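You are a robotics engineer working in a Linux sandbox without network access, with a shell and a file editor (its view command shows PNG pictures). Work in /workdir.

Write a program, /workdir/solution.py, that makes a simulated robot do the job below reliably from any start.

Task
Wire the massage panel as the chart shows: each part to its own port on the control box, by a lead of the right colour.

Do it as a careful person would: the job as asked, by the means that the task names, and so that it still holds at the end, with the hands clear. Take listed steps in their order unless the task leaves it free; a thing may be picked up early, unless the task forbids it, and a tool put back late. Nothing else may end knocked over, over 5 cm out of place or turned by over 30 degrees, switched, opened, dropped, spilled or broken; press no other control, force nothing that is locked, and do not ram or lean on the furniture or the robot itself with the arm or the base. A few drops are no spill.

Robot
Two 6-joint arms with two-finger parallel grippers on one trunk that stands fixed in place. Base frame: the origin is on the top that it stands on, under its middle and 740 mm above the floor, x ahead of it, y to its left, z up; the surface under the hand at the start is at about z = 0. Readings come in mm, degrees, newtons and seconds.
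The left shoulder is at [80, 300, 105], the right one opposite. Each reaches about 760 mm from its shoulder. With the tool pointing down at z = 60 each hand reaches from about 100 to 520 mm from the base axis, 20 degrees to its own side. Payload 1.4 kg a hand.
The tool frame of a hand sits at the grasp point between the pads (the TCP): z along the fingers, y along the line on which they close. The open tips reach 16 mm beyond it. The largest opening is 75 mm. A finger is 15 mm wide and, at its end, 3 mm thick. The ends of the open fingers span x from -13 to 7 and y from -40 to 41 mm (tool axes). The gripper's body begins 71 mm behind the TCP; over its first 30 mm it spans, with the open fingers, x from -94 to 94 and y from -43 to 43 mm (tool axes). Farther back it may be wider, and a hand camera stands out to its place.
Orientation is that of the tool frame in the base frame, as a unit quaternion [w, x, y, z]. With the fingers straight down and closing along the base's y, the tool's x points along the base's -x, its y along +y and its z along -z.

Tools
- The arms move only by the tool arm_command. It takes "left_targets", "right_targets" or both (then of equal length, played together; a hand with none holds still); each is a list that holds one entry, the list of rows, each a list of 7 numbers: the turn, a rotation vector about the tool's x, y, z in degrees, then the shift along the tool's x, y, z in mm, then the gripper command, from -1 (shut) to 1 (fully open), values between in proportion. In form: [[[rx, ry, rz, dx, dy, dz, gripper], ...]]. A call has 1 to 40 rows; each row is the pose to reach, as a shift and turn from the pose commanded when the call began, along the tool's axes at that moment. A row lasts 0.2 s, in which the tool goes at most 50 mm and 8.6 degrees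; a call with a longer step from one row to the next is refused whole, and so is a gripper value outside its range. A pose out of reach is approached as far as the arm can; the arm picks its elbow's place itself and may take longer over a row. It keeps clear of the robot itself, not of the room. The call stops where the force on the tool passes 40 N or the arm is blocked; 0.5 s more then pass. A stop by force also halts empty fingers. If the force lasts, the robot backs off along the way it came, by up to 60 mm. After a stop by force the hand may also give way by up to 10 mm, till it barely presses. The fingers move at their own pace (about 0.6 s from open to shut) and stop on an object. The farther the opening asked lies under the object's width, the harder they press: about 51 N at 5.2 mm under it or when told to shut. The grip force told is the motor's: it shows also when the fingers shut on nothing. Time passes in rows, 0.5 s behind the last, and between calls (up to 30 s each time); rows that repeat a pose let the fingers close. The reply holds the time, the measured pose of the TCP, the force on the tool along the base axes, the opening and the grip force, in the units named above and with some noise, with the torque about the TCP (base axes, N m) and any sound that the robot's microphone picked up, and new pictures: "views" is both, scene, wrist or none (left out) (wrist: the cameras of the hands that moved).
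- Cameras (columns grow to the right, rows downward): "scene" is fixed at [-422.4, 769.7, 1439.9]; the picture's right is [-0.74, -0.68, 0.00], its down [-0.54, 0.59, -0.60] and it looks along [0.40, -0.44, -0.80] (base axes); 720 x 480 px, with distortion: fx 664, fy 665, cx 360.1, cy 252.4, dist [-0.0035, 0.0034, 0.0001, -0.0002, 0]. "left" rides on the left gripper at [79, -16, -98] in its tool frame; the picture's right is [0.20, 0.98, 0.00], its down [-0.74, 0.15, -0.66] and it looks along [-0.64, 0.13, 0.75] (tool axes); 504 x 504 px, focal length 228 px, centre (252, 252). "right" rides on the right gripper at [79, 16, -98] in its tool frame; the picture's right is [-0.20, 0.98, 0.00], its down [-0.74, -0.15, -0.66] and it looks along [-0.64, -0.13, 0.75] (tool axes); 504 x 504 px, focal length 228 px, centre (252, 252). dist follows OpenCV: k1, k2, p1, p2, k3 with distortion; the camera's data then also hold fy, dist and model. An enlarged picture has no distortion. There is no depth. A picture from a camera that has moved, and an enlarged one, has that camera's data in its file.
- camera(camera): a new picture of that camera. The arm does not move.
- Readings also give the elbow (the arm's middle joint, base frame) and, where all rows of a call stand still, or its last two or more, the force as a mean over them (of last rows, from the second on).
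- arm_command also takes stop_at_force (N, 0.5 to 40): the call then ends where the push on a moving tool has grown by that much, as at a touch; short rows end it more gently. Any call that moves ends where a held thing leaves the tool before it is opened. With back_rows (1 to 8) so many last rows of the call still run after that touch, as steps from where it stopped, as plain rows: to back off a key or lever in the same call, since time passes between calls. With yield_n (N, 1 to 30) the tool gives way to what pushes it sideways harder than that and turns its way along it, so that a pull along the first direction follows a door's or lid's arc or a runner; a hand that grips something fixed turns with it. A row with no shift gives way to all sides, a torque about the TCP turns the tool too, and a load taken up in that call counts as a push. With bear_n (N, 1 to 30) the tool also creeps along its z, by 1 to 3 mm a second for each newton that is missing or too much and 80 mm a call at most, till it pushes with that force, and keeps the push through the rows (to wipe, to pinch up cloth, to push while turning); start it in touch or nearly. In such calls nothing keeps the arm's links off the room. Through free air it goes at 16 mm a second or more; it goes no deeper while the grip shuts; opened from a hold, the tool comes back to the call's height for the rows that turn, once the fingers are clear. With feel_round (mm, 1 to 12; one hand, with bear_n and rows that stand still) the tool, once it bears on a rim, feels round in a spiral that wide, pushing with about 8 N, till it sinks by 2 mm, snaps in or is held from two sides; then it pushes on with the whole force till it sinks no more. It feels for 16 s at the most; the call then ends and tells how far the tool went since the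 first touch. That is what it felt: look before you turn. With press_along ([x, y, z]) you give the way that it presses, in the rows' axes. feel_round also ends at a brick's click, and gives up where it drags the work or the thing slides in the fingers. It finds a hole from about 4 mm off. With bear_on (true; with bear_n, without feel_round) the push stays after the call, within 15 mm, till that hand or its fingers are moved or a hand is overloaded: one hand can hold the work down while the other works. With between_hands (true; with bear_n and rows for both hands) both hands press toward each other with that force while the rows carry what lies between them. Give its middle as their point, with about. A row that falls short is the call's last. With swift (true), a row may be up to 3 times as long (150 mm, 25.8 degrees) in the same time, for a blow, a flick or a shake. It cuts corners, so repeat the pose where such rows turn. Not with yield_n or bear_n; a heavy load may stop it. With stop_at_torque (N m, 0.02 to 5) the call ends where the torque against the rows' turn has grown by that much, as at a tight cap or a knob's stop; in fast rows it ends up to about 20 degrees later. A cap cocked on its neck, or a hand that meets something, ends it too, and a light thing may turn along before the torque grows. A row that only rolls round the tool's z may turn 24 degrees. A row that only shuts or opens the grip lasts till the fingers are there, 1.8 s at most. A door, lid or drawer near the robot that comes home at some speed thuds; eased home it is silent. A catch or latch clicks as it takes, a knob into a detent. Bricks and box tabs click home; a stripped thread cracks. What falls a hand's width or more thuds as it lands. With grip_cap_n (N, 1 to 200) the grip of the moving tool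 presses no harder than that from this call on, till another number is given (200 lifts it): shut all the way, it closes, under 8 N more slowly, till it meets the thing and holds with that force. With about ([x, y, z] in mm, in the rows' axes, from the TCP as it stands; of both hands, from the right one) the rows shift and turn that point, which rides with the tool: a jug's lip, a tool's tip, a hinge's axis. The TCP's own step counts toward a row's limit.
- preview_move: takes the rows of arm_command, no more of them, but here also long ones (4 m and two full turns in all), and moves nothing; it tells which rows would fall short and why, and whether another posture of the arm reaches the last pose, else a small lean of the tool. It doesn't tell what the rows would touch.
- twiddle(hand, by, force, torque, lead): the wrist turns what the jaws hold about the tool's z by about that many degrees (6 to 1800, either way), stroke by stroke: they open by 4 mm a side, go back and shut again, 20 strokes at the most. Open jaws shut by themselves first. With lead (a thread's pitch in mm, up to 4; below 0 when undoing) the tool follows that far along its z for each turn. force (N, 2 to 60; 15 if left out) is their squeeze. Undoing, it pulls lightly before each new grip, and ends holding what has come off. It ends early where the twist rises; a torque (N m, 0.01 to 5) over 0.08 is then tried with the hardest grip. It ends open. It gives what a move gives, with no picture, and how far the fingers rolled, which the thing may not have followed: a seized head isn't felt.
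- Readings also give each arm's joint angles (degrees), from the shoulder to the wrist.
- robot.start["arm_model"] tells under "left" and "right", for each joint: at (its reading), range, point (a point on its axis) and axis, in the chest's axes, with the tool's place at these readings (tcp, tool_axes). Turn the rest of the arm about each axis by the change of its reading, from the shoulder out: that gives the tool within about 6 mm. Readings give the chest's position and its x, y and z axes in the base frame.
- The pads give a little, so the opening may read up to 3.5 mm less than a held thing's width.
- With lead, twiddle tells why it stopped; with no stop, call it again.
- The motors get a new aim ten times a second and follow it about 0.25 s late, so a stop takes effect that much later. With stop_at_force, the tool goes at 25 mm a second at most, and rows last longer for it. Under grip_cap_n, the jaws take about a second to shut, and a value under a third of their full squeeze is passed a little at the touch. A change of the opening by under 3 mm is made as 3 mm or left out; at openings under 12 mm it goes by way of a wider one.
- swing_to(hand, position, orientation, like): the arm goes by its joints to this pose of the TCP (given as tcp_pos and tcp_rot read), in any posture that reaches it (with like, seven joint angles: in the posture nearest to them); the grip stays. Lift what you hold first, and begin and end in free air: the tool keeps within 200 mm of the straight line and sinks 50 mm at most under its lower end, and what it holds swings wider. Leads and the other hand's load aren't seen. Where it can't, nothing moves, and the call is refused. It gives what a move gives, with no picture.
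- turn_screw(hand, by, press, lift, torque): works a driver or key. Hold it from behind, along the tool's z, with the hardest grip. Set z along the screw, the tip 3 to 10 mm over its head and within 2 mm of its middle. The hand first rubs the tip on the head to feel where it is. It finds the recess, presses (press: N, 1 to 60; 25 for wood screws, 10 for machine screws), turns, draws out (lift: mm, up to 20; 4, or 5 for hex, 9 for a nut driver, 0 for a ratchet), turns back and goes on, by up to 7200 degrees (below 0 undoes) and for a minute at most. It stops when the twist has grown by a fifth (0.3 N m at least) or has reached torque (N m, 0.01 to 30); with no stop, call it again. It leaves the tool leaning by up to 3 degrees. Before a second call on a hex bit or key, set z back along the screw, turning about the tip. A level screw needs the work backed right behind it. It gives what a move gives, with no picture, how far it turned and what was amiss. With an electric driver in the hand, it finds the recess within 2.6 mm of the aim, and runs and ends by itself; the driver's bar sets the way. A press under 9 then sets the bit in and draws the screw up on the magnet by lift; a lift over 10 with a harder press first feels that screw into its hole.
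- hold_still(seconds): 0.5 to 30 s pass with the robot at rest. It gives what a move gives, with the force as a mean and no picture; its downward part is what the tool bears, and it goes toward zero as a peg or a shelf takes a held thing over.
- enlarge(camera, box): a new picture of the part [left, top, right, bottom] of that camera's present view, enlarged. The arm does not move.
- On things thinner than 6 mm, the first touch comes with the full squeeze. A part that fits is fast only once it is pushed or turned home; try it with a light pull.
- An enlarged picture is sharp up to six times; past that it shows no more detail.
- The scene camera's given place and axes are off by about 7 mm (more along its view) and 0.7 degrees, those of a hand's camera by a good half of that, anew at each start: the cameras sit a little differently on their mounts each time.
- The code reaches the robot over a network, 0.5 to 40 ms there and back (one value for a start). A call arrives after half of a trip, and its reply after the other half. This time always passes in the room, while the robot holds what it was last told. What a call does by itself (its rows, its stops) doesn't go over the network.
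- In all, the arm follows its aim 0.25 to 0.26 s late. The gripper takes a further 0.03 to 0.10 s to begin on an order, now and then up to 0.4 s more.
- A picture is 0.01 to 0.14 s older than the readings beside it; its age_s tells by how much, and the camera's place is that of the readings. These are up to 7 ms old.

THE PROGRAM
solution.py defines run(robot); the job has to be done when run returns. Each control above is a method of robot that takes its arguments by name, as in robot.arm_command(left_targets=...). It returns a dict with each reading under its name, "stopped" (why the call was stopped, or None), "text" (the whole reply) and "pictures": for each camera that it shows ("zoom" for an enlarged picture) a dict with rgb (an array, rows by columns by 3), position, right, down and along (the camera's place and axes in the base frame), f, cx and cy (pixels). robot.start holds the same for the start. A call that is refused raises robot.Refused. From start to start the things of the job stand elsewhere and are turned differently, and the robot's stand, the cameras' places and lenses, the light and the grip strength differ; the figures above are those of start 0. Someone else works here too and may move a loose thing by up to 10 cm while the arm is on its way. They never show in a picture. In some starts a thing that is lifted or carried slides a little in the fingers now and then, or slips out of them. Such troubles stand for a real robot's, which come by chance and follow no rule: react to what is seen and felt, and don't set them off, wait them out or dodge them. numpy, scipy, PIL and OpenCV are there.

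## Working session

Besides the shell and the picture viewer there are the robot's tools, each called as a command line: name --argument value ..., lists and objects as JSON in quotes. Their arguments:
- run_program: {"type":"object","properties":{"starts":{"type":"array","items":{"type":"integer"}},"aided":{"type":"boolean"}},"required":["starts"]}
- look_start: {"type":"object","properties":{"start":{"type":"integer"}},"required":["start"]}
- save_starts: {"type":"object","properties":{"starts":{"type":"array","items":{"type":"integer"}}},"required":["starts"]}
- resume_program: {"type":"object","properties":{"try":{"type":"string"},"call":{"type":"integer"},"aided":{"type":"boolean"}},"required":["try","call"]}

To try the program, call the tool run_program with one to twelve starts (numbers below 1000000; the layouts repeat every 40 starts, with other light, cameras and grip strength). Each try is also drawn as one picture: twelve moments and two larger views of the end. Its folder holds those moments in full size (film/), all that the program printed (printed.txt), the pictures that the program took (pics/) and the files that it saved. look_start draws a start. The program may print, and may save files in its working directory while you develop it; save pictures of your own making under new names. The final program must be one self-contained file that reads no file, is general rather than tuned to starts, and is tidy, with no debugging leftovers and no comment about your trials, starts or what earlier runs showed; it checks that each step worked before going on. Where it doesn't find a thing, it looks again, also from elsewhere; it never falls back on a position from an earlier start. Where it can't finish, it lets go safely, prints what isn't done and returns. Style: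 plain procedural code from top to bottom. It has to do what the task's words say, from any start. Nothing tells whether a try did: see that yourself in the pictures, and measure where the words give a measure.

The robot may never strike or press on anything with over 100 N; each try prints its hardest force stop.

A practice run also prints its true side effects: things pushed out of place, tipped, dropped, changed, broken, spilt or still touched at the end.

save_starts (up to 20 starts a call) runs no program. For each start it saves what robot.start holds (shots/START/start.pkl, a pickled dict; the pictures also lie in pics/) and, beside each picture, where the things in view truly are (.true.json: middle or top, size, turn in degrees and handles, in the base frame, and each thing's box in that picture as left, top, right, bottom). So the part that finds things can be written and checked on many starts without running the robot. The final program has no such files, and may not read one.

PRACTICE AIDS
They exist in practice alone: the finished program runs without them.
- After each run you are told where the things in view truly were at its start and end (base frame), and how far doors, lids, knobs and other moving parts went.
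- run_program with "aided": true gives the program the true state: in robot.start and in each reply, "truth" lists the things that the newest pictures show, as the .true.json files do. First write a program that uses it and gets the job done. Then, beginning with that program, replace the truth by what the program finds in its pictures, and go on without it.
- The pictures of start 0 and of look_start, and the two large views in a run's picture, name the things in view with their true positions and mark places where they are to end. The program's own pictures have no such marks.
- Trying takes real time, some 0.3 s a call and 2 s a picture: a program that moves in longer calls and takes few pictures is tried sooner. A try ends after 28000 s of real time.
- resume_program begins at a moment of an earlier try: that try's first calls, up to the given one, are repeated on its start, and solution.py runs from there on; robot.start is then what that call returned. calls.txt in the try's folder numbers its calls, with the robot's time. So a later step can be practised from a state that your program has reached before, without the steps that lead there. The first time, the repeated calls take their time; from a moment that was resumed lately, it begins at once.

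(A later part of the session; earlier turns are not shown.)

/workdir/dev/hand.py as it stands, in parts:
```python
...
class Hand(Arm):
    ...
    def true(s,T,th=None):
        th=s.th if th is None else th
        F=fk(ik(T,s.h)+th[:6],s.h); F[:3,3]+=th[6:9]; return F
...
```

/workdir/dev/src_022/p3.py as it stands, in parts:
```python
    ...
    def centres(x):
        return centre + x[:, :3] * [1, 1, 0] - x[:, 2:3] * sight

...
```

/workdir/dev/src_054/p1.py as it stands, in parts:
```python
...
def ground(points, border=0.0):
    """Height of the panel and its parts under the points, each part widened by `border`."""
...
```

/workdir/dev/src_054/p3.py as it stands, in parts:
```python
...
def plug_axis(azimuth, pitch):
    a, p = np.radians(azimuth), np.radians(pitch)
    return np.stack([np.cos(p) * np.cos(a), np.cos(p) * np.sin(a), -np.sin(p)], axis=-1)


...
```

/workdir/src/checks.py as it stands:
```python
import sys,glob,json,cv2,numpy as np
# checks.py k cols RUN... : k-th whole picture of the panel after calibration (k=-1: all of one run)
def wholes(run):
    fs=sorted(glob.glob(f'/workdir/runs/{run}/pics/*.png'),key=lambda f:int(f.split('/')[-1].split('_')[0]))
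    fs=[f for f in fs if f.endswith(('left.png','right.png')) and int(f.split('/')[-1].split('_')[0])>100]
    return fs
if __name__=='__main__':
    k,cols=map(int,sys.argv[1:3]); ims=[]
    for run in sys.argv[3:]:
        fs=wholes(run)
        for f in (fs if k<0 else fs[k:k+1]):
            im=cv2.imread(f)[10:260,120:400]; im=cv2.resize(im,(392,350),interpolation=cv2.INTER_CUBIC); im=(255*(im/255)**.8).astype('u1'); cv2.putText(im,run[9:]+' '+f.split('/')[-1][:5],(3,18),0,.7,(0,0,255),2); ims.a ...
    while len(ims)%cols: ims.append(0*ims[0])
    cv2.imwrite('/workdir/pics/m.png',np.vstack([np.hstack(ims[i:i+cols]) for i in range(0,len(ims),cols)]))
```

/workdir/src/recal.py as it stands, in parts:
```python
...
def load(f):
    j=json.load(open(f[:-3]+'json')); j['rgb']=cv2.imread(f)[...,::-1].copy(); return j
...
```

```bash
cd /workdir/src; cat p3.py; sed -n 1,75p p1.py
```

```text
# ---------------------------------------------------------------- seeing plugs

# A plug's place is the middle of its body (24 mm long, 12 mm square); its axis points to the pin.
BODY_HALF, RELIEF_END = 12.0, -20.0
PINS = {"grey": (10, 2.75), "red": (10, 2.75), "yellow": (10, 2.75), "blue": (14, 1.75)}
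# Body colours against the table's, as log ratios: red to blue, green to the other two.
TINTS = {"grey": (-.1, -.02), "red": (1.05, -.48), "yellow": (1.3, .48), "blue": (-1, -.08)}
GOOD_FIT = .55


def nose(colour):
    """From the middle of a plug's body to the end of its pin."""
    return BODY_HALF + PINS[colour][0]


def plug_axis(azimuth, pitch):
    a, p = np.radians(azimuth), np.radians(pitch)
    return np.stack([np.cos(p) * np.cos(a), np.cos(p) * np.sin(a), -np.sin(p)], axis=-1)


def plug_outline(colour):
    """Points on a plug's outline. Each row: along the axis, across it, in depth, outward along
    the picture of the axis, whether it is on the body's side, the outward normal, and a weight,
    which is below zero where there must be no edge."""
    tip, pin = nose(colour), PINS[colour][1]
    rows = [(tip, u * pin, .6 * pin, 0, 0, 0, 1, 1.5) for u in (-.3, 0, .3)]
    rows += [(-10, u, -4, -2, 0, 0, -1, 1) for u in (-4, -2, 0, 2, 4)]
    rows += [(RELIEF_END, u, -2.3, 0, 0, 0, -1, 1) for u in (-1, 0, 1)]
    for side in (-1, 1):
        rows += [(s, 0, 0, 0, side, side, 0, 1) for s in np.linspace(-9, 9, 7)]
        rows += [(s, side * pin, 0, 0, 0, side, 0, 1) for s in np.linspace(15.5, tip - 2.5, 4)]
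        rows += [(s, side * (5.25 + s / 7.3), 0, 0, 0, side, 0, .7) for s in (-15.5, -17, -18.5)]
        rows += [(s, side * 1.75, 0, 0, 0, side, 0, .5) for s in (-22, -25)]
        rows += [(10, side * u, 4, 2, 0, 0, 1, 1.5) for u in (3.6, 4.3)]
        rows += [(10, 0, 4, k, side, side, 0, -1.5) for k in (4, 6)]
    return np.array(rows, float).T


def plug_scores(picture, image, colour, centres, axes, slack, rolls=0):
    """How well each guess at a plug fits the picture: edges along its outline, and its colours."""
    def normed(v):
        return v / (np.linalg.norm(v, axis=-1, keepdims=True) + 1e-9)

    def dot(a, b):
        return (a * b).sum(axis=-1, keepdims=True)

    def look(points):
        return sample(picture, image, points)

    def place(*terms):
        return sum(np.atleast_2d(amount)[..., None] * way[:, None] for amount, way in terms)

    sight = normed(centres - picture.camera[:3, 3])
    across = normed(np.cross(axes, sight))
    along = np.cross(sight, across)
    deep = np.cross(across, axes)
    deep *= np.where(dot(deep, along) < 0, -1, 1)
    skew = np.arccos(abs(dot(normed(np.cross(UP, axes)), across)).clip(0, 1)) + np.radians(rolls)
    half_width = 2 + 4 * (abs(np.cos(skew)) + abs(np.sin(skew)))
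    s, u, t, k, on_side, out_u, out_k, weight = plug_outline(colour)
    from_behind = (dot(sight, axes) > 0) & (out_k < 0) & (abs(u) < 3)
    t = np.where(from_behind, np.where(s == RELIEF_END, 1.75, 3.4), t)
    edge = centres[:, None] + place((s, axes), (u + on_side * half_width, across), (t, deep), (k, along))

    def contrast(step):
        return np.linalg.norm((look(edge + step) - look(edge - step)) * [1, 2.5, 2.5], axis=-1)

    sharp = (contrast(slack * place((out_u, across), (out_k, along)))
             - .6 * contrast(slack * place((out_k, across), (out_u, along)))).clip(0)
    sharp /= sharp + .2
    groups = (on_side < 0, on_side > 0, s >= 10, (s < 0) & (on_side == 0))
    weakest = np.min([sharp[:, group & (weight > 0)].mean(axis=1) for group in groups], axis=0)

    body = look(centres[:, None] + place((np.repeat([-8, -4, 0, 4, 8], 2), axes), ([-2.5, 2.5] * 5, across)))
    relief = look(centres[:, None] + place(([-16.5, -18], axes), ([-1, -1], deep)))
    tint = np.array(TINTS[colour])
    off_colour = np.linalg.norm(body[..., 1:] - tint, axis=-1) / (.07 + .45 * np.linalg.norm(tint))
    pin = look(centres[:, None] + place(([16, 17.5, 19], axes)))
    over_relief = [np.clip(part[..., 0].mean(axis=1) - relief[..., 0].mean(axis=1), -.6, .7)
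                   for part in (body, pin)]
    return (.7 * sharp @ weight / weight.sum() + .4 * weakest + .15 * sum(over_relief)
            - .3 * (np.linalg.norm(pin[:, 1:, 1:], axis=-1) - .15).clip(0, .6).mean(axis=1)
            - .25 * np.minimum(off_colour ** 2, 2).mean(axis=1) - .4 * body[..., 0].std(axis=1))


def resting_height(centres, azimuth, pitch, roll):
    """Height of the body's middle when a plug rests there with its pin pitched down."""
    p, r = np.radians(pitch), np.radians(roll)
    tips = centres + 20 * plug_axis(azimuth, pitch)
    return np.maximum(ground(centres) + 6 * (abs(np.cos(r)) + abs(np.sin(r))) * np.cos(p) + 9 * abs(np.sin(p)),
                      ground(tips) + 21 * np.sin(p) + 2.5 * np.cos(p))


def discord(earlier, centres, axes):
    """How badly guesses at a plug agree with an earlier sight of it, which tells little of depth."""
    ray, axis = unit(earlier.centre - earlier.eye), plug_axis(earlier.azimuth, earlier.pitch)
    off = centres - earlier.centre
    return (3 * np.log1p((np.cross(off, ray) ** 2).sum(axis=1) / 3.5 ** 2) + (off @ ray / 12) ** 2
            + (axes @ unit(np.cross(ray, axis)) / .06) ** 2 + ((axes - axis) ** 2).sum(axis=1) / .4 ** 2)


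def fit_lying_plug(picture, image, colour, centre, azimuth, pitch, roll=0, earlier=None):
    """Refine a guess. A plug most likely rests on something, lies flat and isn't seen end on."""
    eye = picture.camera[:3, 3]
    sight = (centre - eye) / (eye - centre)[2]

    def placed(x):
        return centre + x[:, :3] * [1, 1, 0] - x[:, 2:3] * sight, plug_axis(x[:, 3], x[:, 4])

    def score(x):
        centres, axes = placed(x)
        afloat = centres[:, 2] - resting_height(centres, x[:, 3], x[:, 4], roll)
        doubt = (np.log1p((afloat / 2) ** 2) + (np.minimum(afloat, 0) / 5) ** 2 + roll / 45
                 + 2 - 2 * np.exp(-(x[:, 4] / (8 + roll / 6)) ** 2) + 40 * (abs(axes @ unit(sight)) - .65).clip(0)
                 + (discord(earlier, centres, axes) if earlier else ((x[:, 4] - pitch) / 15) ** 2))
        return plug_scores(picture, image, colour, centres, axes, .9, roll) - .015 * doubt

    x, fit = climb(score, [0, 0, 0, azimuth, pitch], [1.2, 1.2, 5 if earlier else 2.4, 5, 6])
    return SimpleNamespace(colour=colour, centre=placed(x[None])[0][0], azimuth=x[3] % 360,
                           pitch=x[4], roll=roll, fit=fit, eye=eye)


def blurred_views(arm, picture, place):
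    """The picture's features against the table's, for a coarse and for a fine fit at that place."""
    per_mm = picture.f / np.linalg.norm(picture.camera[:3, 3] - place)
    return [features(picture, max(mm * per_mm, .5)) - arm.table for mm in (1.2, .6)]


def find_again(arm, picture, earlier):
    """The best fit of a plug close to where an earlier picture showed it, on a face or on an edge."""
    coarse, fine = blurred_views(arm, picture, earlier.centre)
    shifts = np.arange(-15, 16, 1.5)
    centres = earlier.centre + np.array([(x, y, 0) for x in shifts for y in shifts])
    plugs = []
    for pitch in (0, 12, 25, 40, 55):
        guesses = []
        for azimuth in earlier.azimuth + np.arange(-32, 33, 8):
            axes = np.tile(plug_axis(azimuth, pitch), (len(centres), 1))
            doubt = discord(earlier, earlier.centre[None], axes[:1])[0]
            scores = plug_scores(picture, coarse, earlier.colour, centres, axes, 1.6) - .005 * doubt
            guesses.append((scores.max(), centres[scores.argmax()], azimuth))
        _, centre, azimuth = max(guesses, key=lambda guess: guess[0])
        for roll in (0, 45):
            height = resting_height(centre[None], azimuth, pitch, roll)[0]
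            guess = on_level(picture, project(picture, centre), height)
            plugs.append(fit_lying_plug(picture, fine, earlier.colour, guess, azimuth, pitch, roll, earlier))
    return max(plugs, key=lambda plug: plug.fit)


def behind_hand(arm, picture, points):
    """Which of the points are hidden by the fingers or lie outside the picture."""
    hidden = np.zeros(picture.rgb.shape[:2], np.uint8)
    half = reading(arm, "finger_gap") / 2
    for side in (-1, 1):
        finger = [(x, side * (half + y), z) for x, y, z in (
            (7, 0, 16), (7, 3, 16), (-8, 0, 16), (-8, 3, 16), (7, 30, -45), (7, 0, -70),
            (7, 30, -70), (-97, 0, -48), (-97, 30, -48))]
        corners = project(picture, apply(picture.tool, finger)).astype(np.int32)
        cv2.fillConvexPoly(hidden, cv2.convexHull(corners), 1)
    pixels = project(picture, points).astype(np.float32).clip(-9, 9999).reshape(-1, 1, 2)
    return cv2.remap(hidden, pixels, None, cv2.INTER_NEAREST, borderValue=1).ravel() > 0


def find_plugs(job, arm, picture, colour, middle, radius, pitches):
    """The plugs of a colour that lie around `middle`, found from their black strain reliefs."""
    corner = at_height(np.asarray(middle[:2]) - radius, 15.0)
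    view = np.log(top_view(picture, corner, (2 * radius, 2 * radius), 1).max(axis=2).clip(0) + 8)
    disc = cv2.getStructuringElement(cv2.MORPH_ELLIPSE, (13, 13))
    view = cv2.GaussianBlur(view, (0, 0), 1.3)
    spots = cv2.morphologyEx(view, cv2.MORPH_CLOSE, disc) - view
    peaks = np.argwhere((spots == cv2.dilate(spots, np.ones((7, 7)))) & (spots > .2))
    places = corner + np.pad(peaks[np.argsort(-spots[tuple(peaks.T)])], ((0, 0), (0, 1)))
    places = places[to_chart(job, places) > 2]
    if not len(places):
        return []
    places = places[~behind_hand(arm, picture, places)][:80]

    coarse, fine = blurred_views(arm, picture, middle)
    azimuths, pitch, length = (a.ravel() for a in np.meshgrid(np.arange(0, 360, 7.5), pitches, [15.5, 18]))
    axes, guesses = plug_axis(azimuths, pitch), []
    for place in places:
        pixel = project(picture, place)
        floor = ground(on_level(picture, pixel, ground(place) + 8))
        centres = on_level(picture, pixel, floor + 6 + .55 * pitch[:, None]) + length[:, None] * axes
        scores = plug_scores(picture, coarse, colour, centres, axes, 1.6)
        best = scores.argmax()
        guesses.append((scores[best], centres[best], azimuths[best], pitch[best]))
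    guesses = [guess for guess in sorted(guesses, key=lambda guess: -guess[0])[:8] if guess[0] > .25]
    plugs = sorted((fit_lying_plug(picture, fine, colour, *guess[1:]) for guess in guesses),
                   key=lambda plug: -plug.fit)
    return [plug for i, plug in enumerate(plugs)
            if plug.fit > GOOD_FIT and not behind_hand(arm, picture, plug.centre)[0]
            and all(span(plug.centre, better.centre) > 14 for better in plugs[:i])]


def held_axis(angle):
    """A held plug's axis in tool axes; `angle` runs from the fingers toward the camera."""
    a = np.radians(angle)
    return np.stack([np.sin(a), 0 * a, np.cos(a)], axis=-1)


def held_plug(colour, angle, ahead, fit=0.0):
    """A plug in the fingers whose middle is `ahead` of the pads', with its tip in tool axes."""
    tip = PAD + (ahead + nose(colour)) * held_axis(angle) - .5 * held_axis(angle + 90)
    return SimpleNamespace(colour=colour, angle=angle, ahead=ahead, fit=fit, tip=tip)


def fit_held_plug(arm, picture, colour, angle, at_wall):
    """How the plug sits in the fingers, from the edges that run across it.

    Its angle is likely to be near the given one; at a wall, which hides the pin, it has to be.
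    """
    eye = true_mount(arm, arm.error)[:3, 3]
    image = features(picture, .3 * picture.f / np.linalg.norm(PAD - eye)) - arm.table
    ahead, angles = (a.ravel() for a in np.meshgrid(np.arange(-8, 18, .2), np.arange(-10., 112)))
    axes, near = held_axis(angles), held_axis(angles + 90)
    centres = PAD + ahead[:, None] * axes - .5 * near
    away = (((centres - eye) * axes).sum(axis=1) > 0)[:, None]
    onward = np.cross([0, 1, 0], unit(PAD - eye))

    def look(along, toward_eye, across, shift=0.0):
        points = centres + along * axes + toward_eye * near + shift * onward
        return sample(picture, image, apply(picture.tool, points[:, None] + np.outer(across, [0, 1, 0])))

    def step(along, toward_eye, across, shift=0.0):
        return look(along, toward_eye, across, shift + .5) - look(along, toward_eye, across, shift - .5)

    def edge(change):
        size = np.linalg.norm(change * [1, 2.5, 2.5], axis=-1)
        return (size / (size + .25)).mean(axis=1)

    def brighter(change):
        return (change[..., 0] / (abs(change[..., 0]) + .25)).mean(axis=1)

    radius, facing = PINS[colour][1], np.where(away, 1, -1)
    body = np.concatenate([look(s, 6, [-2, 2]) for s in (-9, -5, 0, 5, 9)], axis=1)
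    relief = np.concatenate([look(s, 3, [0]) for s in (-15.5, -17, -18.5)], axis=1)
    tint = np.array(TINTS[colour])
    off_colour = np.linalg.norm(body[..., 1:] - tint, axis=-1) / (.12 + .6 * np.linalg.norm(tint))
    tip = step(nose(colour) - .3, .5 * radius * facing, np.array([-.35, 0, .35]) * radius)
    fit = (.7 * edge(tip) * (not at_wall)
           + .5 * edge(step(10, 4 * facing, [-3.7, 3.7], 2))
           + .5 * edge(np.where(away[..., None], step(10, 4, [-2, 0, 2], 2), step(12, radius, [-1, 0, 1])))
           - .5 * edge(look(10, 4, [-2, 0, 2], 1) - look(7, 4, [-2, 0, 2], 1))
           + brighter(np.where(away[..., None], step(-12, 3.6, [-1, 0, 1]), step(-10, 4, [-1, 0, 1], -2)))
           - .6 * brighter(step(RELIEF_END + .3, np.where(away, 1.75, 2.5), [-.6, 0, .6]))
           + .5 * np.clip(np.median(body[..., 0], axis=1) - relief[..., 0].max(axis=1), -1, .7)
           - .5 * np.minimum(off_colour ** 2, 2).mean(axis=1))
    surprise = (angles - angle) ** 2
    best = np.argmax(fit - (surprise / 2500 if at_wall else np.minimum(surprise / 900, .15)))
    return held_plug(colour, angles[best], ahead[best], fit[best])


def find_pin_offset(picture, held):
    """How far the held plug's pin stands to the side of the middle between the fingers."""
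    image, radius = features(picture, 1), PINS[held.colour][1]
    offsets = np.arange(-1.5, 1.6, .1)
    pin = held.tip - np.outer(np.linspace(2.5, PINS[held.colour][0] - 3, 5), held_axis(held.angle))

    def edge(across):
        inner, outer = (sample(picture, image, apply(picture.tool, pin + np.outer(offsets + y, [0, 1, 0])[:, None]))
                        for y in (across - .35, across + .35))
        size = np.linalg.norm(inner - outer, axis=-1)
        return (size / (size + .15)).mean(axis=1)

    left, right = edge(-radius), edge(radius)
    return offsets[np.argmax(left + right + np.minimum(left, right) - (offsets / 5) ** 2)]


def holding(arm):
    return 8.5 < reading(arm, "finger_gap") < 17


def see_held_plug(arm, angle, at_wall=False):
    if not holding(arm):
        raise RuntimeError("the plug is not in the fingers")
    picture = take_picture(arm, apply(tool_now(arm), PAD + 5 * held_axis(angle)), 3.6)
    held = fit_held_plug(arm, picture, arm.held.colour, angle, at_wall)
    held.tip[1] = 0 if at_wall else find_pin_offset(picture, held)
    return held


def measure_plug(arm):
    """Measure how the plug sits in the fingers, lifting the hand where something hides it.

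    An earlier measurement stands unless a good view tells otherwise.
    """
    likely, arm.held.fit = arm.held.angle, min(arm.held.fit, 1.75)
    for lift in (0, 15, 15):
        if lift:
            rise(arm, lift, 10)
        arm.held = max(arm.held, see_held_plug(arm, likely), key=lambda held: held.fit)
        if arm.held.fit > 1.85:
            break
    if arm.held.fit < 1.4:
        raise RuntimeError("the plug is not to be seen in the fingers")
    if not (-6.5 < arm.held.ahead < 14 and arm.held.angle < 109):
        raise RuntimeError("the plug sits badly in the fingers")
"""Wire the massage panel: each part to its own port on the control box.

Lengths are in mm and angles in degrees. Once the panel has been found, places are given in
its frame: the origin on the table under its middle, x away from the robot, z up. The panel
stands loose; if it shifts, the frame goes with it, and `job.room` tells where the table then is.
"""
import re
from itertools import product
from types import SimpleNamespace

import cv2
import numpy as np
from scipy.optimize import least_squares
from scipy.spatial.transform import Rotation

# The panel and its chart: lead colour, port on the box, socket on the part.
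WIRING = {
    "BATT": ("yellow", (-25, 36), (-101, -40)),
    "HAND": ("blue", (-25, 0), (-101, 40)),
    "M1": ("grey", (11, 48), (80, 145)),
    "M2": ("grey", (11, 16), (80, -145)),
    "M3": ("grey", (11, -16), (-80, 145)),
    "HEAT": ("red", (-25, -36), (95, 0)),
    "M4": ("grey", (11, -48), (-80, -145)),
}
# The side of the panel (left 1, right -1) on which the search for a lead begins.
USUAL_SIDE = {"red": 1, "blue": -1}
# By the side it comes from, the turn of the second yellow plug that lets the slack fall clear of the sockets.
SLACK_TURN = {"left": -60, "right": -15}
PANEL_TOP, SOCKET_TOP, MOTOR_RADIUS = 10.0, 36.0, 23.0
SOCKETS = np.array([(*xy, SOCKET_TOP) for _, *ends in WIRING.values() for xy in ends])
MOTORS = [np.array([x, y, SOCKET_TOP]) for x in (-80, 80) for y in (-145, 145)]
# Rounded blocks as seen from above: middle, half length and width without the rounding, radius, top.
BLOCKS = [((-6, 0), (86, 143), 40, PANEL_TOP), ((-8, 0), (44, 66), 0, SOCKET_TOP),
          *((middle, (20, 30), 0, SOCKET_TOP) for middle in ((89, 0), (-105, 40), (-105, -40))),
          *((motor[:2], (0, 0), MOTOR_RADIUS, SOCKET_TOP) for motor in MOTORS)]
CHART_FOOT, CHART_HALF_WIDTH = 150.0, 225.0

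# The arms: link lengths, joint ranges, and the hand's shape in tool axes.
UPPER_ARM, FOREARM, ELBOW_BEND, WRIST_LINK = 264.0, 252.3, 13.77, 74.0
WRIST_TO_TCP = np.array([44.0, 0.0, 166.4])
# The elbow is kept well bent, as a stretched arm tells forces badly.
JOINT_LOW = np.array([-145, -88, 39, -88, -88, -118])
JOINT_HIGH = np.array([145, 118, 175, 88, 88, 118])
PAD = np.array([-2.5, 0.0, 10.5])
HAND_SHAPE = np.array([(x, side * y, z) for side in (-1, 1) for x, y, z in (
    (7, 20, -10), (-26, 20, -4), (-45, 25, -25), (-70, 30, -38), (-97, 35, -48), (7, 35, -50),
    (-94, 43, -71), (-30, 43, -71), (30, 43, -71), (86, 28, -97), (99, 28, -113),
    (86, 0, -97), (-45, 0, -25), (-70, 0, -38), (-97, 0, -60), (-85, 35, -190), (10, 35, -190))])
# Likely size of an arm's errors: joint zeros, place of its base, turn and shift of its camera.
ERROR_SPREAD = np.array([2, .4, .6, 3, 3, 3, 15, 15, 6, .4, .4, .4, 4, 4, 4])
# Heights of the pads: over the seated plugs, over the wired leads, with a whole lead hanging,
# and with that lead over the wired ones.
LOW_HEIGHT, SAFE_HEIGHT, CARRY_HEIGHT, CROSSING_HEIGHT = 108.0, 210.0, 300.0, 400.0
OPEN_GAP, NARROW_GAP = 28.0, 19.0
# The hand's least tilt while it holds a plug upright.
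LEAST_TILT = 17
# After so many seconds, no further attempt is begun.
TIME_LIMIT = 8000
UP = np.array([0.0, 0.0, 1.0])


# ---------------------------------------------------------------- geometry

def unit(v):
    return np.asarray(v, float) / np.linalg.norm(v)


def wrap(angle):
    return (angle + 180) % 360 - 180


def heading(azimuth):
    return np.array([np.cos(np.radians(azimuth)), np.sin(np.radians(azimuth)), 0.0])
```

```bash
cd /workdir/src; cat comb_test.py ct final.py plans.py rf.py yl.py; cat /tmp/plans_new.txt | head -60
```

```text
import pickle
np.set_printoptions(precision=1, suppress=True, linewidth=170, legacy='1.25')
def note(*a): pass
def peek(*a): pass
def checkpoint(*a): pass
def FORCE(lead): return False
def make_job(robot):
    arms = []
    for name in NAMES:
        arm = pickle.load(open(f'/workdir/dev/arm_{RUN}_{name}.pkl', 'rb')); arm.robot, arm.reply = robot, robot.start
        arm.grip = 2 * reading(arm, 'finger_gap') / 75 - 1; forget_aim(arm); arms.append(arm)
    leads = [SimpleNamespace(name=name, colour=colour, port=port, socket=socket, spot=None, home={}, lost_at=[], tries=0, searches=0)
             for name, (colour, port, socket) in WIRING.items()]
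    job = SimpleNamespace(arms=arms, busy=None, leads=leads, seated={k: None for k in WIRING['BATT'][1:]}, missed=[], abandoned=[], room=np.eye(4), first_seen=None)
    job.busy = nearest_arm(job, (0, 0))
    return job
def side_look(job):
    arm = look_at(job, np.array([-63, 0, 60.]), 260, 100, 25)
    if arm: take_picture(arm, np.array([-63, 0, 60.]), 1.8)
def run(robot):
    job = make_job(robot); arm = job.busy
    for path, azimuth, tilt in WAYS:
        if path:
            print([(round(reach(arm, T)), round(clearance(job, T))) for T in [eased_pose(arm, np.array(p, float), azimuth, tilt) for p in path]])
            set_gap(arm, 3)
            travel(arm, (np.array(path[0], float), azimuth, tilt), step=22)
            for p in path:
                glide(arm, (np.array(p, float), azimuth, tilt), step=10)
                print(stance(arm), reading(arm, 'wrist_force'))
                take_picture(arm, stance(arm)[0], 1.5)
            rise(arm, SAFE_HEIGHT - stance(arm)[0][2], 15)
        follow_panel(job)
        side_look(job)
def run(robot):
    global slack_over_ports
    job = make_job(robot); follow_panel(job)
    if WAYS == 'force':
        real, first = slack_over_ports, [1]
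        slack_over_ports = lambda job: real(job) or bool(first and first.pop())
    dress_slack(job)
    if WAYS == 'all':
        wire(job); print([l.name for l in unwired(job)])
whole = run
def run(robot):
    if isinstance(WAYS, str): return whole(robot)
    job = make_job(robot); arm = job.busy
    for path in WAYS:
        set_gap(arm, 1)
        travel(arm, (np.array(path[0], float), 180, 5), step=22)
        glide(arm, *((np.array(p, float), 180, 5) for p in path[1:]), step=10)
        print(stance(arm), reading(arm, 'wrist_force'), reading(arm, 'finger_gap'))
        take_picture(arm, stance(arm)[0], 1.5)
        rise(arm, SAFE_HEIGHT - stance(arm)[0][2], 15)
        robot.hold_still(seconds=10)
        print(slack_over_ports(job), find_panel_shift(take_picture(arm)))
    side_look(job)
#!/bin/bash
cd /workdir/src; cat p1.py p2.py p3.py p4.py comb_test.py > ../solution.py; echo "RUN='$1'; NAMES='${NAMES:-left right}'.split(); WAYS=$2" >> ../solution.py; python3 -m py_compile ../solution.py
import re
s=''.join(open(f'/workdir/src/p{i}.py').read() for i in (1,2,3,4))
s='\n'.join(l for l in s.split('\n') if not re.match(r'\s*(note\(|peek\(|checkpoint\(|if FORCE\()',l))
s=re.sub(r'\n+# -----','\n\n\n# -----',s).rstrip()+'\n'
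open('/workdir/solution.py','w').write(s); compile(s,'solution.py','exec'); print(len(s.split('\n')),'lines; longest',max(map(len,s.split('\n'))))
import sys
src=sys.argv[1]
exec(''.join(open(f'{src}/p{i}.py').read()+'\n' for i in (1,2,3,4)))
def note(*a): pass
def fakejob(c):
    arms=[SimpleNamespace(name=n,side=s,error=np.r_[np.zeros(6),-c[0],-c[1],np.zeros(7)]) for n,s in(('left',1),('right',-1))]
    return SimpleNamespace(arms=[a for a in arms if span(base_of(a),(0,0))<600],seated={},room=np.eye(4))
for c in ((381,33),(416,68),(416,-3),(381,386)):
    job=fakejob(c); print('PANEL',c)
    for name,(col,port,sock) in WIRING.items():
        lead=SimpleNamespace(port=port,socket=sock,colour=col); P=[p for p in (plan_first_end(job,a,lead) for a in job.arms) if p]
        job.seated[port]=1; out=[]
        for p in sorted(P,key=lambda p:p.cost):
            q=plan_second_end(job,SimpleNamespace(colour=col,centre=p.spot+10*UP,azimuth=azimuth_of(p.spot[:2]-port),pitch=40),port,sock)
            out.append(f"{p.arm.name[0]} {p.spot[:2].round().astype(int).tolist()} az{p.azimuth:.0f} t{p.tilt} c{p.cost:.0f}"+(f" >{q.arm.name[0]} {q.wall[0][:2].round().astype(int).tolist()} {q.wall[1]} az{q.azimuth:.0f} t{q.tilt}" if q else ' >None'))
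        job.seated[sock]=1
        print('  ',name,' | '.join(out))
exec(open('/workdir/src/recal.py').read().split("if __name__")[0])
run='054_start259'; arm=pickle.load(open(f'/workdir/dev/arm_{run}_left.pkl','rb')); arm.reply={'left_finger_gap':28}
job=SimpleNamespace(arms=[arm],seated={k:1 for k in (*WIRING['BATT'][1:],*WIRING['HAND'][1:],WIRING['M1'][1])},room=np.eye(4))
P=lambda n: pic(arm,f'/workdir/runs/{run}/pics/{n}_zoom.png')
show=lambda p:(p.centre.round(1),round(p.azimuth),round(p.pitch),p.roll,round(p.fit,2))
for a,b in ((335,337),(347,349),(359,361)):
    s=find_plugs(job,arm,P(a),'grey',np.array([-10,-167,15.]),100,(5,25,50))[0]; p=find_again(arm,P(b),s)
    print(show(s),show(p),plan_pick(job,arm,p),plan_pick(job,arm,p,slack=4))
for back in (7,1):
  for tilt in range(-25,35,5):
    pt=at_height(p.centre,6.2)-back*heading(p.azimuth); T=hand_pose(pt+2*UP,p.azimuth,tilt)
    print(back,tilt,round(finger_room(hand_pose(pt,p.azimuth,tilt),28,0),1),round(reach(arm,T)),round(clearance(job,T),1),clear_of_shoulder(arm,T))
import sys,glob,json,numpy as np,os
from checks import wholes
CS=json.load(open('centres.json'))
for run in sorted(os.path.basename(d) for d in glob.glob(f'/workdir/runs/{sys.argv[1]}_*')):
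    C=np.array(CS.get(str(int(run.split('start')[1])%40),(381,33))); end=int(wholes(run)[0].split('/')[-1].split('_')[0]); out=[]
    for f in sorted(glob.glob(f'/workdir/runs/{run}/pics/*zoom.json'),key=lambda f:int(f.split('/')[-1].split('_')[0])):
        n=int(f.split('/')[-1].split('_')[0])
        if n>end: break
        j=json.load(open(f)); p=np.array(j['position']); r=np.array(j['along'])+np.array(j['right'])*(252-j['cx'])/j['f']+np.array(j['down'])*(252-j['cy'])/j['f']
        z=j['f']/228; arm='r' if j['cx']>252 else 'l'
        y=.98*np.array(j['right'])+(.15*np.array(j['down'])+.13*np.array(j['along']))*(1 if np.dot(j['right'],[0,0,1])<0 else -1); arm='l' if j['right'][2]<0 else 'r'
        az=np.degrees(np.arctan2(y[0],-y[1]))
        t=p+r*(36-p[2])/r[2]
        if abs(z-2.5)<.08: t=p+r*(10-p[2])/r[2]; tag=f'pick{(t[:2]-C).round().astype(int).tolist()}'; arm=''
        elif abs(z-3.6)<.15 and np.linalg.norm(t-p)<165 and np.hypot(*(t[:2]-C-(-25,36)))<15: tag='port'
        elif abs(z-3.6)<.15 and np.linalg.norm(t-p)<165 and np.hypot(*(t[:2]-C-(-101,-40)))<15: tag='batt'
        else: continue
        if out and out[-1][0][:4]==tag[:4]: out.pop()
        out.append((tag,arm,round(az)))
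    print(run[9:],' | '.join(f'{t} {a} {z}' for t,a,z in out))
PANEL (381, 33)
   BATT l [10, -179] az90 t17 c79 >r [-80, -122] 270 az-150 t17 | r [10, 251] az-90 t17 c174 >l [-80, 122] 90 az-195 t17
   HAND r [-10, 215] az-90 t17 c85 >l [-80, 122] 90 az152 t17 | l [-10, 215] az-110 t17 c105 >l [-80, 122] 90 az152 t17
   M1 l [-10, 263] az-100 t17 c71 >l [68, 125] 60 az75 t17 | r [-10, 263] az-90 t25 c126 >l [68, 125] 60 az75 t17
   M2 l [-10, -199] az110 t17 c58 >r [74, -123] 285 az-67 t17 | r [-10, -199] az180 t21 c140 >r [74, -123] 285 az-67 t17
   M3 r [-10, 199] az-90 t17 c33 >l [-68, 125] 120 az119 t17 | l [-10, 199] az-120 t17 c63 >l [-68, 125] 120 az119 t17
   HEAT l [-10, -251] az100 t17 c238 >r [-68, -125] 240 az-103 t33 | r [-10, -251] az120 t17 c258 >r [-68, -125] 240 az-103 t33
   M4 l [-10, -263] az110 t17 c68 >r [-68, -125] 240 az-133 t17 | r [-10, -263] az120 t17 c78 >r [-68, -125] 240 az-133 t17
PANEL (416, 68)
   BATT l [10, -179] az90 t17 c84 >r [-80, -122] 270 az-150 t17 | r [10, -179] az200 t29 c230 >r [-80, -122] 270 az-150 t17
   HAND l [-10, 215] az-110 t17 c105 >l [-80, 122] 90 az152 t17 | r [-10, 215] az-90 t25 c147 >l [-80, 122] 90 az152 t17
   M1 l [-10, 263] az-100 t17 c73 >l [74, 123] 75 az75 t17 | r [-10, 263] az-100 t37 c213 >l [74, 123] 75 az75 t17
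   M2 l [-10, -199] az110 t17 c89 >r [80, -122] 270 az-97 t25 | r [-10, -199] az190 t33 c217 >r [80, -122] 270 az-97 t25
   M3 l [-10, 199] az-120 t17 c64 >l [-68, 125] 120 az119 t17 | r [-10, 199] az-90 t29 c94 >l [-68, 125] 120 az119 t17
   HEAT l [-10, -251] az100 t17 c259 >r [-68, -125] 240 az-123 t41 | r [-10, -251] az150 t17 c333 >r [-68, -125] 240 az-123 t41
   M4 l [-10, -263] az110 t17 c68 >r [-68, -125] 240 az-133 t17 | r [-10, -263] az190 t21 c160 >r [-68, -125] 240 az-133 t17
PANEL (416, -3)
   BATT l [10, -179] az90 t17 c79 >r [-80, -122] 270 az-150 t17 | r [10, 251] az-90 t17 c161 >l [-80, 122] 90 az-195 t17
   HAND r [-10, 215] az-90 t17 c85 >l [-80, 122] 90 az152 t17 | l [-10, 215] az-130 t17 c133 >l [-80, 122] 90 az152 t17
   M1 l [-10, 263] az-120 t17 c112 >l [74, 123] 75 az85 t17 | r [-10, 263] az-100 t25 c127 >l [74, 123] 75 az85 t17
   M2 l [-10, -199] az110 t17 c74 >r [74, -123] 285 az-77 t17 | r [-10, -199] az180 t21 c156 >r [74, -123] 285 az-77 t17
   M3 r [-10, 199] az-90 t17 c33 >l [-68, 125] 120 az119 t17 | l [-10, 199] az-180 t21 c136 >l [-68, 125] 120 az119 t17
   HEAT l [-10, -251] az100 t17 c257 >r [-68, -125] 240 az-113 t33 | r [-10, -251] az120 t17 c264 >r [-68, -125] 240 az-113 t33
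   M4 r [-10, -263] az120 t17 c80 >r [-68, -125] 240 az-133 t17 | l [-10, -263] az110 t25 c115 >r [-68, -125] 240 az-133 t17
PANEL (381, 386)
   BATT l [-177, 188] az-45 t17 c-302 >l [-74, -123] 255 az-195 t17
   HAND l [-177, 152] az-55 t17 c-172 >l [-68, 125] 120 az152 t17
   M1 l [-10, -167] az90 t17 c151 >l [92, 125] 120 az125 t17
   M2 l [-10, -199] az110 t17 c63 >l [80, -122] 270 az-77 t17
   M3 l [-10, -231] az110 t17 c142 >l [-68, 125] 120 az119 t17
   HEAT l [-10, -251] az100 t17 c188 >l [-68, -125] 240 az87 t17
   M4 l [-10, -263] az110 t17 c68 >l [-68, -125] 240 az-133 t17
```

```bash
cd /workdir/src; cat centres.json; echo; python3 yl.py 054; python3 yl.py 04; grep -n "" ../runs/054_start226/calls.txt | sed -n 90,152p | cut -c1-150; ls ../dev/arm_054_*
```

```text
{"0": [381, 33], "1": [381, 33], "2": [416, 68], "3": [416, -3], "4": [381, 33], "5": [381, 33], "6": [416, 68], "7": [416, 68], "8": [381, 33], "9": [416, 68], "10": [381, 33], "11": [381, 33], "12": [381, 33], "13": [381, 33], "14": [381, 33], "15": [416, 68], "16": [381, 33], "17": [381, 33], "18": [381, 33], "19": [381, 386], "20": [381, 33], "21": [381, 33], "22": [381, 33], "23": [381, 386], "24": [416, 68], "25": [416, 68], "26": [381, 33], "27": [381, 33], "28": [381, 33], "29": [381, 33], "30": [416, -3], "31": [416, -3], "32": [381, 33], "33": [416, 68]}
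224 pick[-234, 108]  127 | port l 87 | pick[-32, -198]  -91 | batt r -151
225 pick[-275, 48]  145 | port l 90 | pick[-32, -203]  -88 | batt r -153
226 pick[-165, -121]  -98 | port r -179 | pick[-3, -154]  -135 | batt r -149
227 pick[-165, 75]  97 | port l 91 | pick[-3, -137]  -72 | batt r -151
228 pick[-222, 140]  117 | port l 90 | pick[-6, -143]  -78 | batt r -149
229 pick[-155, -106]  -115 | port r -88 | pick[-16, 240]  73
230 pick[-9, -143]  -71 | batt r -148
231 pick[-215, 181]  110 | port l 87 | pick[-6, -167]  -83 | batt r -151
232 pick[-160, 123]  86 | port l 91 | pick[-6, -147]  -76 | batt r -149
233 pick[-235, 126]  117 | port l 91 | pick[-3, -149]  -71 | batt r -147
259 pick[-158, -159]  -69 | port l -48 | pick[-221, 157]  163 | batt l 162
263 pick[-179, -137]  -78 | port l -52 | pick[-209, 183]  161 | batt l 167
90:90 136.0 s arm_command
91:91 136.0 s enlarge
92:92 137.4 s arm_command
93:93 140.1 s arm_command
94:94 140.2 s enlarge
95:95 142.3 s arm_command
96:96 143.5 s arm_command
97:97 144.6 s arm_command
98:98 146.1 s arm_command
99:99 148.0 s arm_command
100:100 149.2 s arm_command
101:101 152.9 s arm_command
102:102 152.9 s enlarge
103:103 157.7 s arm_command
104:104 157.7 s enlarge
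105:105 163.1 s arm_command
106:106 164.3 s arm_command
107:107 164.3 s enlarge
108:108 165.9 s arm_command
109:109 166.6 s arm_command
110:110 168.4 s arm_command
111:111 169.1 s arm_command
112:112 170.5 s arm_command
113:113 170.5 s enlarge
114:114 172.0 s arm_command
115:115 172.0 s enlarge
116:116 176.5 s arm_command
117:117 176.5 s enlarge
118:118 177.6 s arm_command
119:119 177.6 s enlarge
120:120 178.4 s arm_command
121:121 179.3 s arm_command
122:122 180.4 s arm_command
123:123 182.2 s arm_command
124:124 183.8 s arm_command
125:125 185.4 s arm_command
126:126 186.5 s arm_command
127:127 186.6 s enlarge
128:128 187.7 s arm_command
129:129 187.8 s enlarge
130:130 189.0 s arm_command
131:131 190.8 s arm_command
132:132 190.8 s enlarge
133:133 195.5 s arm_command
134:134 196.8 s arm_command
135:135 196.8 s enlarge
136:136 198.1 s arm_command
137:137 198.8 s arm_command
138:138 201.8 s arm_command
139:139 201.8 s enlarge
140:140 203.0 s arm_command
141:141 205.3 s arm_command
142:142 205.4 s enlarge
143:143 207.6 s arm_command
144:144 208.7 s arm_command
145:145 210.2 s arm_command
146:146 211.6 s arm_command
147:147 213.7 s arm_command
148:148 217.5 s arm_command
149:149 221.2 s arm_command
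150:150 221.2 s camera
151:151 226.6 s arm_command
152:152 227.7 s arm_command
../dev/arm_054_start224_left.pkl
../dev/arm_054_start225_left.pkl
../dev/arm_054_start226_left.pkl
../dev/arm_054_start226_right.pkl
../dev/arm_054_start227_left.pkl
../dev/arm_054_start227_right.pkl
../dev/arm_054_start228_left.pkl
../dev/arm_054_start229_left.pkl
../dev/arm_054_start230_right.pkl
../dev/arm_054_start231_right.pkl
../dev/arm_054_start232_left.pkl
../dev/arm_054_start233_left.pkl
../dev/arm_054_start259_left.pkl
../dev/arm_054_start263_left.pkl
```

```bash
cd /workdir/src; cp p3.py /tmp/p3_before.py; python3 rf.py | head -4; python3 - <<'E'
s=open('p3.py').read()
old='''    """Height of the body's middle when a plug rests there with its pin pitched down."""
    p, r = np.radians(pitch), np.radians(roll)
    tips = centres + 20 * plug_axis(azimuth, pitch)
    return np.maximum(ground(centres) + 6 * (abs(np.cos(r)) + abs(np.sin(r))) * np.cos(p) + 9 * abs(np.sin(p)),
                      ground(tips) + 21 * np.sin(p) + 2.5 * np.cos(p))
'''
new='''    """Height of the body's middle when a plug rests there, on its body, heel or pin, with the pin pitched down."""
    p, r, axes = np.radians(pitch), np.radians(roll), plug_axis(azimuth, pitch)
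    belly = 6 * (abs(np.cos(r)) + abs(np.sin(r))) * np.cos(p)
    return np.max([ground(centres) + belly + 9 * abs(np.sin(p)),
                   ground(centres - 9 * axes) + belly - 9 * np.sin(p),
                   ground(centres + 20 * axes) + 21 * np.sin(p) + 2.5 * np.cos(p)], axis=0)
'''
assert old in s
open('p3.py','w').write(s.replace(old,new))
E
python3 rf.py | head -4; grep -n "def ground" -A14 p*.py | head -30
```

```text
(array([ -14.4, -193.3,    6. ]), 267, 1, 0, np.float64(0.87)) (array([ -18.2, -191. ,    6.8]), 269, 5, 0, np.float64(0.8)) None None
(array([ -14.6, -193.1,    5.7]), 266, 1, 0, np.float64(0.86)) (array([ -18.1, -190.4,    6.8]), 269, 5, 0, np.float64(0.8)) None None
(array([ -14.8, -193.3,    6.3]), 267, 2, 0, np.float64(0.9)) (array([ -18. , -189.5,    6.7]), 270, 5, 0, np.float64(0.81)) None None
7 -25 -11.1 34 -3.8 True
(array([ -14.4, -193.3,    6. ]), 267, 1, 0, np.float64(0.87)) (array([ -18.2, -192. ,    7.8]), 269, 7, 0, np.float64(0.78)) namespace(cost=147.0, point=array([ -18.16, -191.  ,    6.2 ]), azimuth=np.float64(269.3510251439745), tilt=0, gap=28.0, back=1) namespace(cost=147.0, point=array([ -18.16, -191.  ,    6.2 ]), azimuth=np.float64(269.3510251439745), tilt=0, gap=28.0, back=1)
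(array([ -14.6, -193.1,    5.7]), 266, 1, 0, np.float64(0.86)) (array([ -18. , -192.6,    9. ]), 269, 11, 0, np.float64(0.79)) namespace(cost=90.0, point=array([ -17.87, -185.78,   10.39]), azimuth=np.float64(269.1797421243696), tilt=15, gap=28.0, back=7) namespace(cost=90.0, point=array([ -17.87, -185.78,   10.39]), azimuth=np.float64(269.1797421243696), tilt=15, gap=28.0, back=7)
(array([ -14.8, -193.3,    6.3]), 267, 2, 0, np.float64(0.9)) (array([ -17.8, -191.9,    9. ]), 270, 11, 0, np.float64(0.79)) namespace(cost=90.0, point=array([ -17.74, -185.  ,   10.25]), azimuth=np.float64(269.80813566963576), tilt=15, gap=28.0, back=7) namespace(cost=90.0, point=array([ -17.74, -185.  ,   10.25]), azimuth=np.float64(269.80813566963576), tilt=15, gap=28.0, back=7)
7 -25 -11.1 34 -3.8 True
p1.py:131:def ground(points, border=0.0):
p1.py-132-    """Height of the panel and its parts under the points, each part widened by `border`."""
p1.py-133-    height = np.zeros(points.shape[:-1])
p1.py-134-    for middle, half, radius, top in BLOCKS:
p1.py-135-        outside = np.linalg.norm((abs(points[..., :2] - middle) - half).clip(0), axis=-1)
p1.py-136-        height = np.where(outside <= radius + border, top, height)
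p1.py-137-    return height
p1.py-138-
p1.py-139-
p1.py-140-def to_chart(job, points):
p1.py-141-    """How far the points lie before or beside the chart, which leans back from its foot."""
p1.py-142-    x, y, z = apply(invert(job.room), points).T
p1.py-143-    return np.maximum(CHART_FOOT + .15 * z - x, abs(y) - CHART_HALF_WIDTH)
p1.py-144-
p1.py-145-
```

```bash
cd /workdir/src; ls ../runs | cut -d_ -f1 | sort | uniq -c | tail -28 | tr '\n' ' '; echo; for r in 038 039 040 041 047 048; do echo R$r; python3 yl.py $r 2>/dev/null; done
```

```text
     12 033      12 034      12 035      12 036      12 037      12 038      12 039      12 040      12 041       1 042       1 043       1 044       1 045       1 046      12 047       1 048      12 049       1 050       1 051       1 052       1 053      12 054       1 055       1 056       1 057       1 058       1 059       1 060 
R038
R039
R040
R041
R047
R048
```

```bash
cd /workdir/src; cat checks.py | head -20; python3 yl.py 049 2>&1 | tail -14; python3 yl.py 047 2>&1 | tail -5; ls ../runs/049_* -d; ls ../runs/047_start200/pics | head -3; du -sh ../runs; df -h /workdir | tail -1
```

```text
import sys,glob,json,cv2,numpy as np
# checks.py k cols RUN... : k-th whole picture of the panel after calibration (k=-1: all of one run)
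def wholes(run):
    fs=sorted(glob.glob(f'/workdir/runs/{run}/pics/*.png'),key=lambda f:int(f.split('/')[-1].split('_')[0]))
    fs=[f for f in fs if f.endswith(('left.png','right.png')) and int(f.split('/')[-1].split('_')[0])>100]
    return fs
if __name__=='__main__':
    k,cols=map(int,sys.argv[1:3]); ims=[]
    for run in sys.argv[3:]:
        fs=wholes(run)
        for f in (fs if k<0 else fs[k:k+1]):
            im=cv2.imread(f)[10:260,120:400]; im=cv2.resize(im,(392,350),interpolation=cv2.INTER_CUBIC); im=(255*(im/255)**.8).astype('u1'); cv2.putText(im,run[9:]+' '+f.split('/')[-1][:5],(3,18),0,.7,(0,0,255),2); ims.append(im)
    while len(ims)%cols: ims.append(0*ims[0])
    cv2.imwrite('/workdir/pics/m.png',np.vstack([np.hstack(ims[i:i+cols]) for i in range(0,len(ims),cols)]))
Traceback (most recent call last):
  File "/workdir/src/yl.py", line 5, in <module>
    C=np.array(CS.get(str(int(run.split('start')[1])%40),(381,33))); end=int(wholes(run)[0].split('/')[-1].split('_')[0]); out=[]
                                                                             ~~~~~~~~~~~^^^
IndexError: list index out of range
Traceback (most recent call last):
  File "/workdir/src/yl.py", line 5, in <module>
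    C=np.array(CS.get(str(int(run.split('start')[1])%40),(381,33))); end=int(wholes(run)[0].split('/')[-1].split('_')[0]); out=[]
                                                                             ~~~~~~~~~~~^^^
IndexError: list index out of range
../runs/049_start212
../runs/049_start213
../runs/049_start214
../runs/049_start215
../runs/049_start216
../runs/049_start217
../runs/049_start218
../runs/049_start219
../runs/049_start220
../runs/049_start221
../runs/049_start222
../runs/049_start223
4.0G	../runs
/dev/vda        252G  5.8G   76G   8% /ls: cannot access '../runs/047_start200/pics': No such file or directory
```

```bash
cd /workdir/src; sed -i "s/end=int(wholes(run)\[0\].split('\/')\[-1\].split('_')\[0\]); out=\[\]/end=int(wholes(run)[0].split('\/')[-1].split('_')[0]) if wholes(run) else 150; out=[]/" yl.py; sed -i "s/print(run\[9:\],/print(run[9:],C.tolist(),/" yl.py; for r in 038 039 040 041 047 049; do echo R$r; python3 yl.py $r 2>&1 | grep -v "port l [0-9]" | cut -c1-150; done
```

```text
R038
11 [381, 33] 
12 [381, 33] 
21 [381, 33] 
22 [381, 33] 
28 [381, 33] 
42 [416, 68] 
46 [416, 68] 
64 [416, 68] 
67 [381, 33] 
69 [381, 33] 
7 [416, 68] 
8 [381, 33] 
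R039
10 [381, 33] 
104 [416, 68] 
109 [381, 33] 
13 [381, 33] 
14 [381, 33] 
16 [381, 33] 
29 [381, 33] 
45 [381, 33] 
47 [416, 68] 
48 [381, 33] 
86 [416, 68] 
9 [416, 68] 
R040
139 [381, 386] 
143 [381, 386] 
30 [416, -3] 
31 [416, -3] 
32 [381, 33] 
33 [416, 68] 
34 [381, 33] 
35 [381, 33] 
36 [381, 33] 
37 [381, 33] 
38 [381, 33] 
39 [381, 33] 
R041
110 [416, -3] 
114 [381, 33] 
30 [416, -3] 
33 [416, 68] 
34 [381, 33] 
36 [381, 33] 
37 [381, 33] 
38 [381, 33] 
39 [381, 33] 
70 [416, -3] 
74 [381, 33] 
76 [381, 33] 
R047
200 [381, 33] 
201 [381, 33] 
202 [416, 68] 
203 [416, -3] 
204 [381, 33] 
205 [381, 33] 
206 [416, 68] 
207 [416, 68] 
208 [381, 33] 
209 [416, 68] 
210 [381, 33] 
211 [381, 33] 
R049
212 [381, 33] 
213 [381, 33] 
214 [381, 33] 
215 [416, 68] 
216 [381, 33] 
217 [381, 33] 
218 [381, 33] 
219 [381, 386] 
220 [381, 33] 
221 [381, 33] 
222 [381, 33] 
223 [381, 386] 
```

```bash
cd /workdir; ls shots | tr '\n' ' '; ls shots/2 shots/2/pics; python3 - <<'E'
import json,glob
CS=json.load(open('src/centres.json'))
f=glob.glob('shots/2/pics/*scene.true.json')[0]
j=json.load(open(f)); print(str(j)[:1200])
E
```

```text
0 1 10 11 12 13 14 15 16 17 18 19 2 20 21 22 23 24 25 26 27 28 29 3 4 5 6 7 8 9 shots/2:
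pics
start.pkl

shots/2/pics:
000_left.json
000_left.png
000_left.true.json
000_right.json
000_right.png
000_right.true.json
000_scene.json
000_scene.png
000_scene.true.json
{'time_s': 0.0, 'things': [{'name': 'grey lead', 'centre': [391.0, 288.0, 3.0], 'corners': [[266.0, 288.0, 6.0], [516.0, 288.0, 6.0], [516.0, 288.0, 6.0], [266.0, 288.0, 6.0]], 'top_z': 6.0, 'box': [289, 223, 356, 255]}, {'name': 'grey plug', 'centre': [248.0, 288.0, 6.0], 'size': [12.0, 12.0, 42.0], 'yaw': -90.0, 'tilt': 90, 'foot_top_z': [0.0, 12.0], 'box': [276, 253, 289, 261]}, {'name': 'grey plug', 'centre': [535.0, 288.0, 6.0], 'size': [12.0, 12.0, 42.0], 'yaw': -90.0, 'tilt': 90, 'foot_top_z': [0.0, 12.0], 'box': [356, 218, 366, 224]}, {'name': 'grey lead', 'centre': [391.0, -152.0, 3.0], 'corners': [[266.0, -152.0, 6.0], [516.0, -152.0, 6.0], [516.0, -152.0, 6.0], [266.0, -152.0, 6.0]], 'top_z': 6.0, 'box': [418, 297, 465, 328]}, {'name': 'grey plug', 'centre': [535.0, -152.0, 6.0], 'size': [12.0, 12.0, 42.0], 'yaw': -90.0, 'tilt': 90, 'foot_top_z': [0.0, 12.0]}, {'name': 'grey lead', 'centre': [349.0, 375.0, 3.0], 'corners': [[224.0, 377.0, 6.0], [474.0, 373.0, 6.0], [474.0, 373.0, 6.0], [224.0, 377.0, 6.0]], 'top_z': 6.0, 'box': [258, 216, 327, 246]}, {'name': 'grey plug', 'centre': [205.0, 378.0, 6.0], 'size': [12.0, 12.0, 42.0], 'yaw': -91.0, 'tilt': 90, 'foot_top_z': [
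```

```bash
cd /workdir; python3 - <<'E'
import json,glob
CS=json.load(open('src/centres.json'))
for s in range(30):
    j=json.load(open(f'shots/{s}/pics/000_scene.true.json'))
    c=CS[str(s)]
    ys=[(int(t['centre'][0]-c[0]),int(t['centre'][1]-c[1])) for t in j['things'] if t['name']=='yellow plug']
    print(s,c,ys, 'RIGHT' if ys and ys[0][1]<0 else '')
E
```

```text
0 [381, 33] [] 
1 [381, 33] [] 
2 [416, 68] [] 
3 [416, -3] [] 
4 [381, 33] [] 
5 [381, 33] [] 
6 [416, 68] [] 
7 [416, 68] [] 
8 [381, 33] [] 
9 [416, 68] [] 
10 [381, 33] [] 
11 [381, 33] [] 
12 [381, 33] [] 
13 [381, 33] [] 
14 [381, 33] [] 
15 [416, 68] [] 
16 [381, 33] [] 
17 [381, 33] [] 
18 [381, 33] [] 
19 [381, 386] [] 
20 [381, 33] [] 
21 [381, 33] [] 
22 [381, 33] [] 
23 [381, 386] [] 
24 [416, 68] [] 
25 [416, 68] [] 
26 [381, 33] [] 
27 [381, 33] [] 
28 [381, 33] [] 
29 [381, 33] [] 
```

```bash
cd /workdir; python3 - <<'E'
import json,glob
CS=json.load(open('src/centres.json'))
print({t['name'] for t in json.load(open('shots/2/pics/000_scene.true.json'))['things']})
for s in range(30):
    j=json.load(open(f'shots/{s}/pics/000_scene.true.json'))
    c=CS[str(s)]
    ys=[(int(t['centre'][0]-c[0]),int(t['centre'][1]-c[1])) for t in j['things'] if 'yellow' in t['name'] or 'batt' in t['name'].lower() and 'lead' in t['name']]
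    print(s,c,ys, 'RIGHT' if ys and ys[0][1]<0 else '')
E
```

```text
{'grey plug', 'grey lead', 'red lead', 'red plug', 'blue plug', 'blue lead'}
0 [381, 33] [] 
1 [381, 33] [(-188, -50)] RIGHT
2 [416, 68] [] 
3 [416, -3] [] 
4 [381, 33] [] 
5 [381, 33] [] 
6 [416, 68] [] 
7 [416, 68] [] 
8 [381, 33] [] 
9 [416, 68] [] 
10 [381, 33] [] 
11 [381, 33] [] 
12 [381, 33] [] 
13 [381, 33] [] 
14 [381, 33] [] 
15 [416, 68] [] 
16 [381, 33] [] 
17 [381, 33] [] 
18 [381, 33] [] 
19 [381, 386] [] 
20 [381, 33] [] 
21 [381, 33] [] 
22 [381, 33] [] 
23 [381, 386] [] 
24 [416, 68] [] 
25 [416, 68] [] 
26 [381, 33] [] 
27 [381, 33] [] 
28 [381, 33] [] 
29 [381, 33] [] 
```

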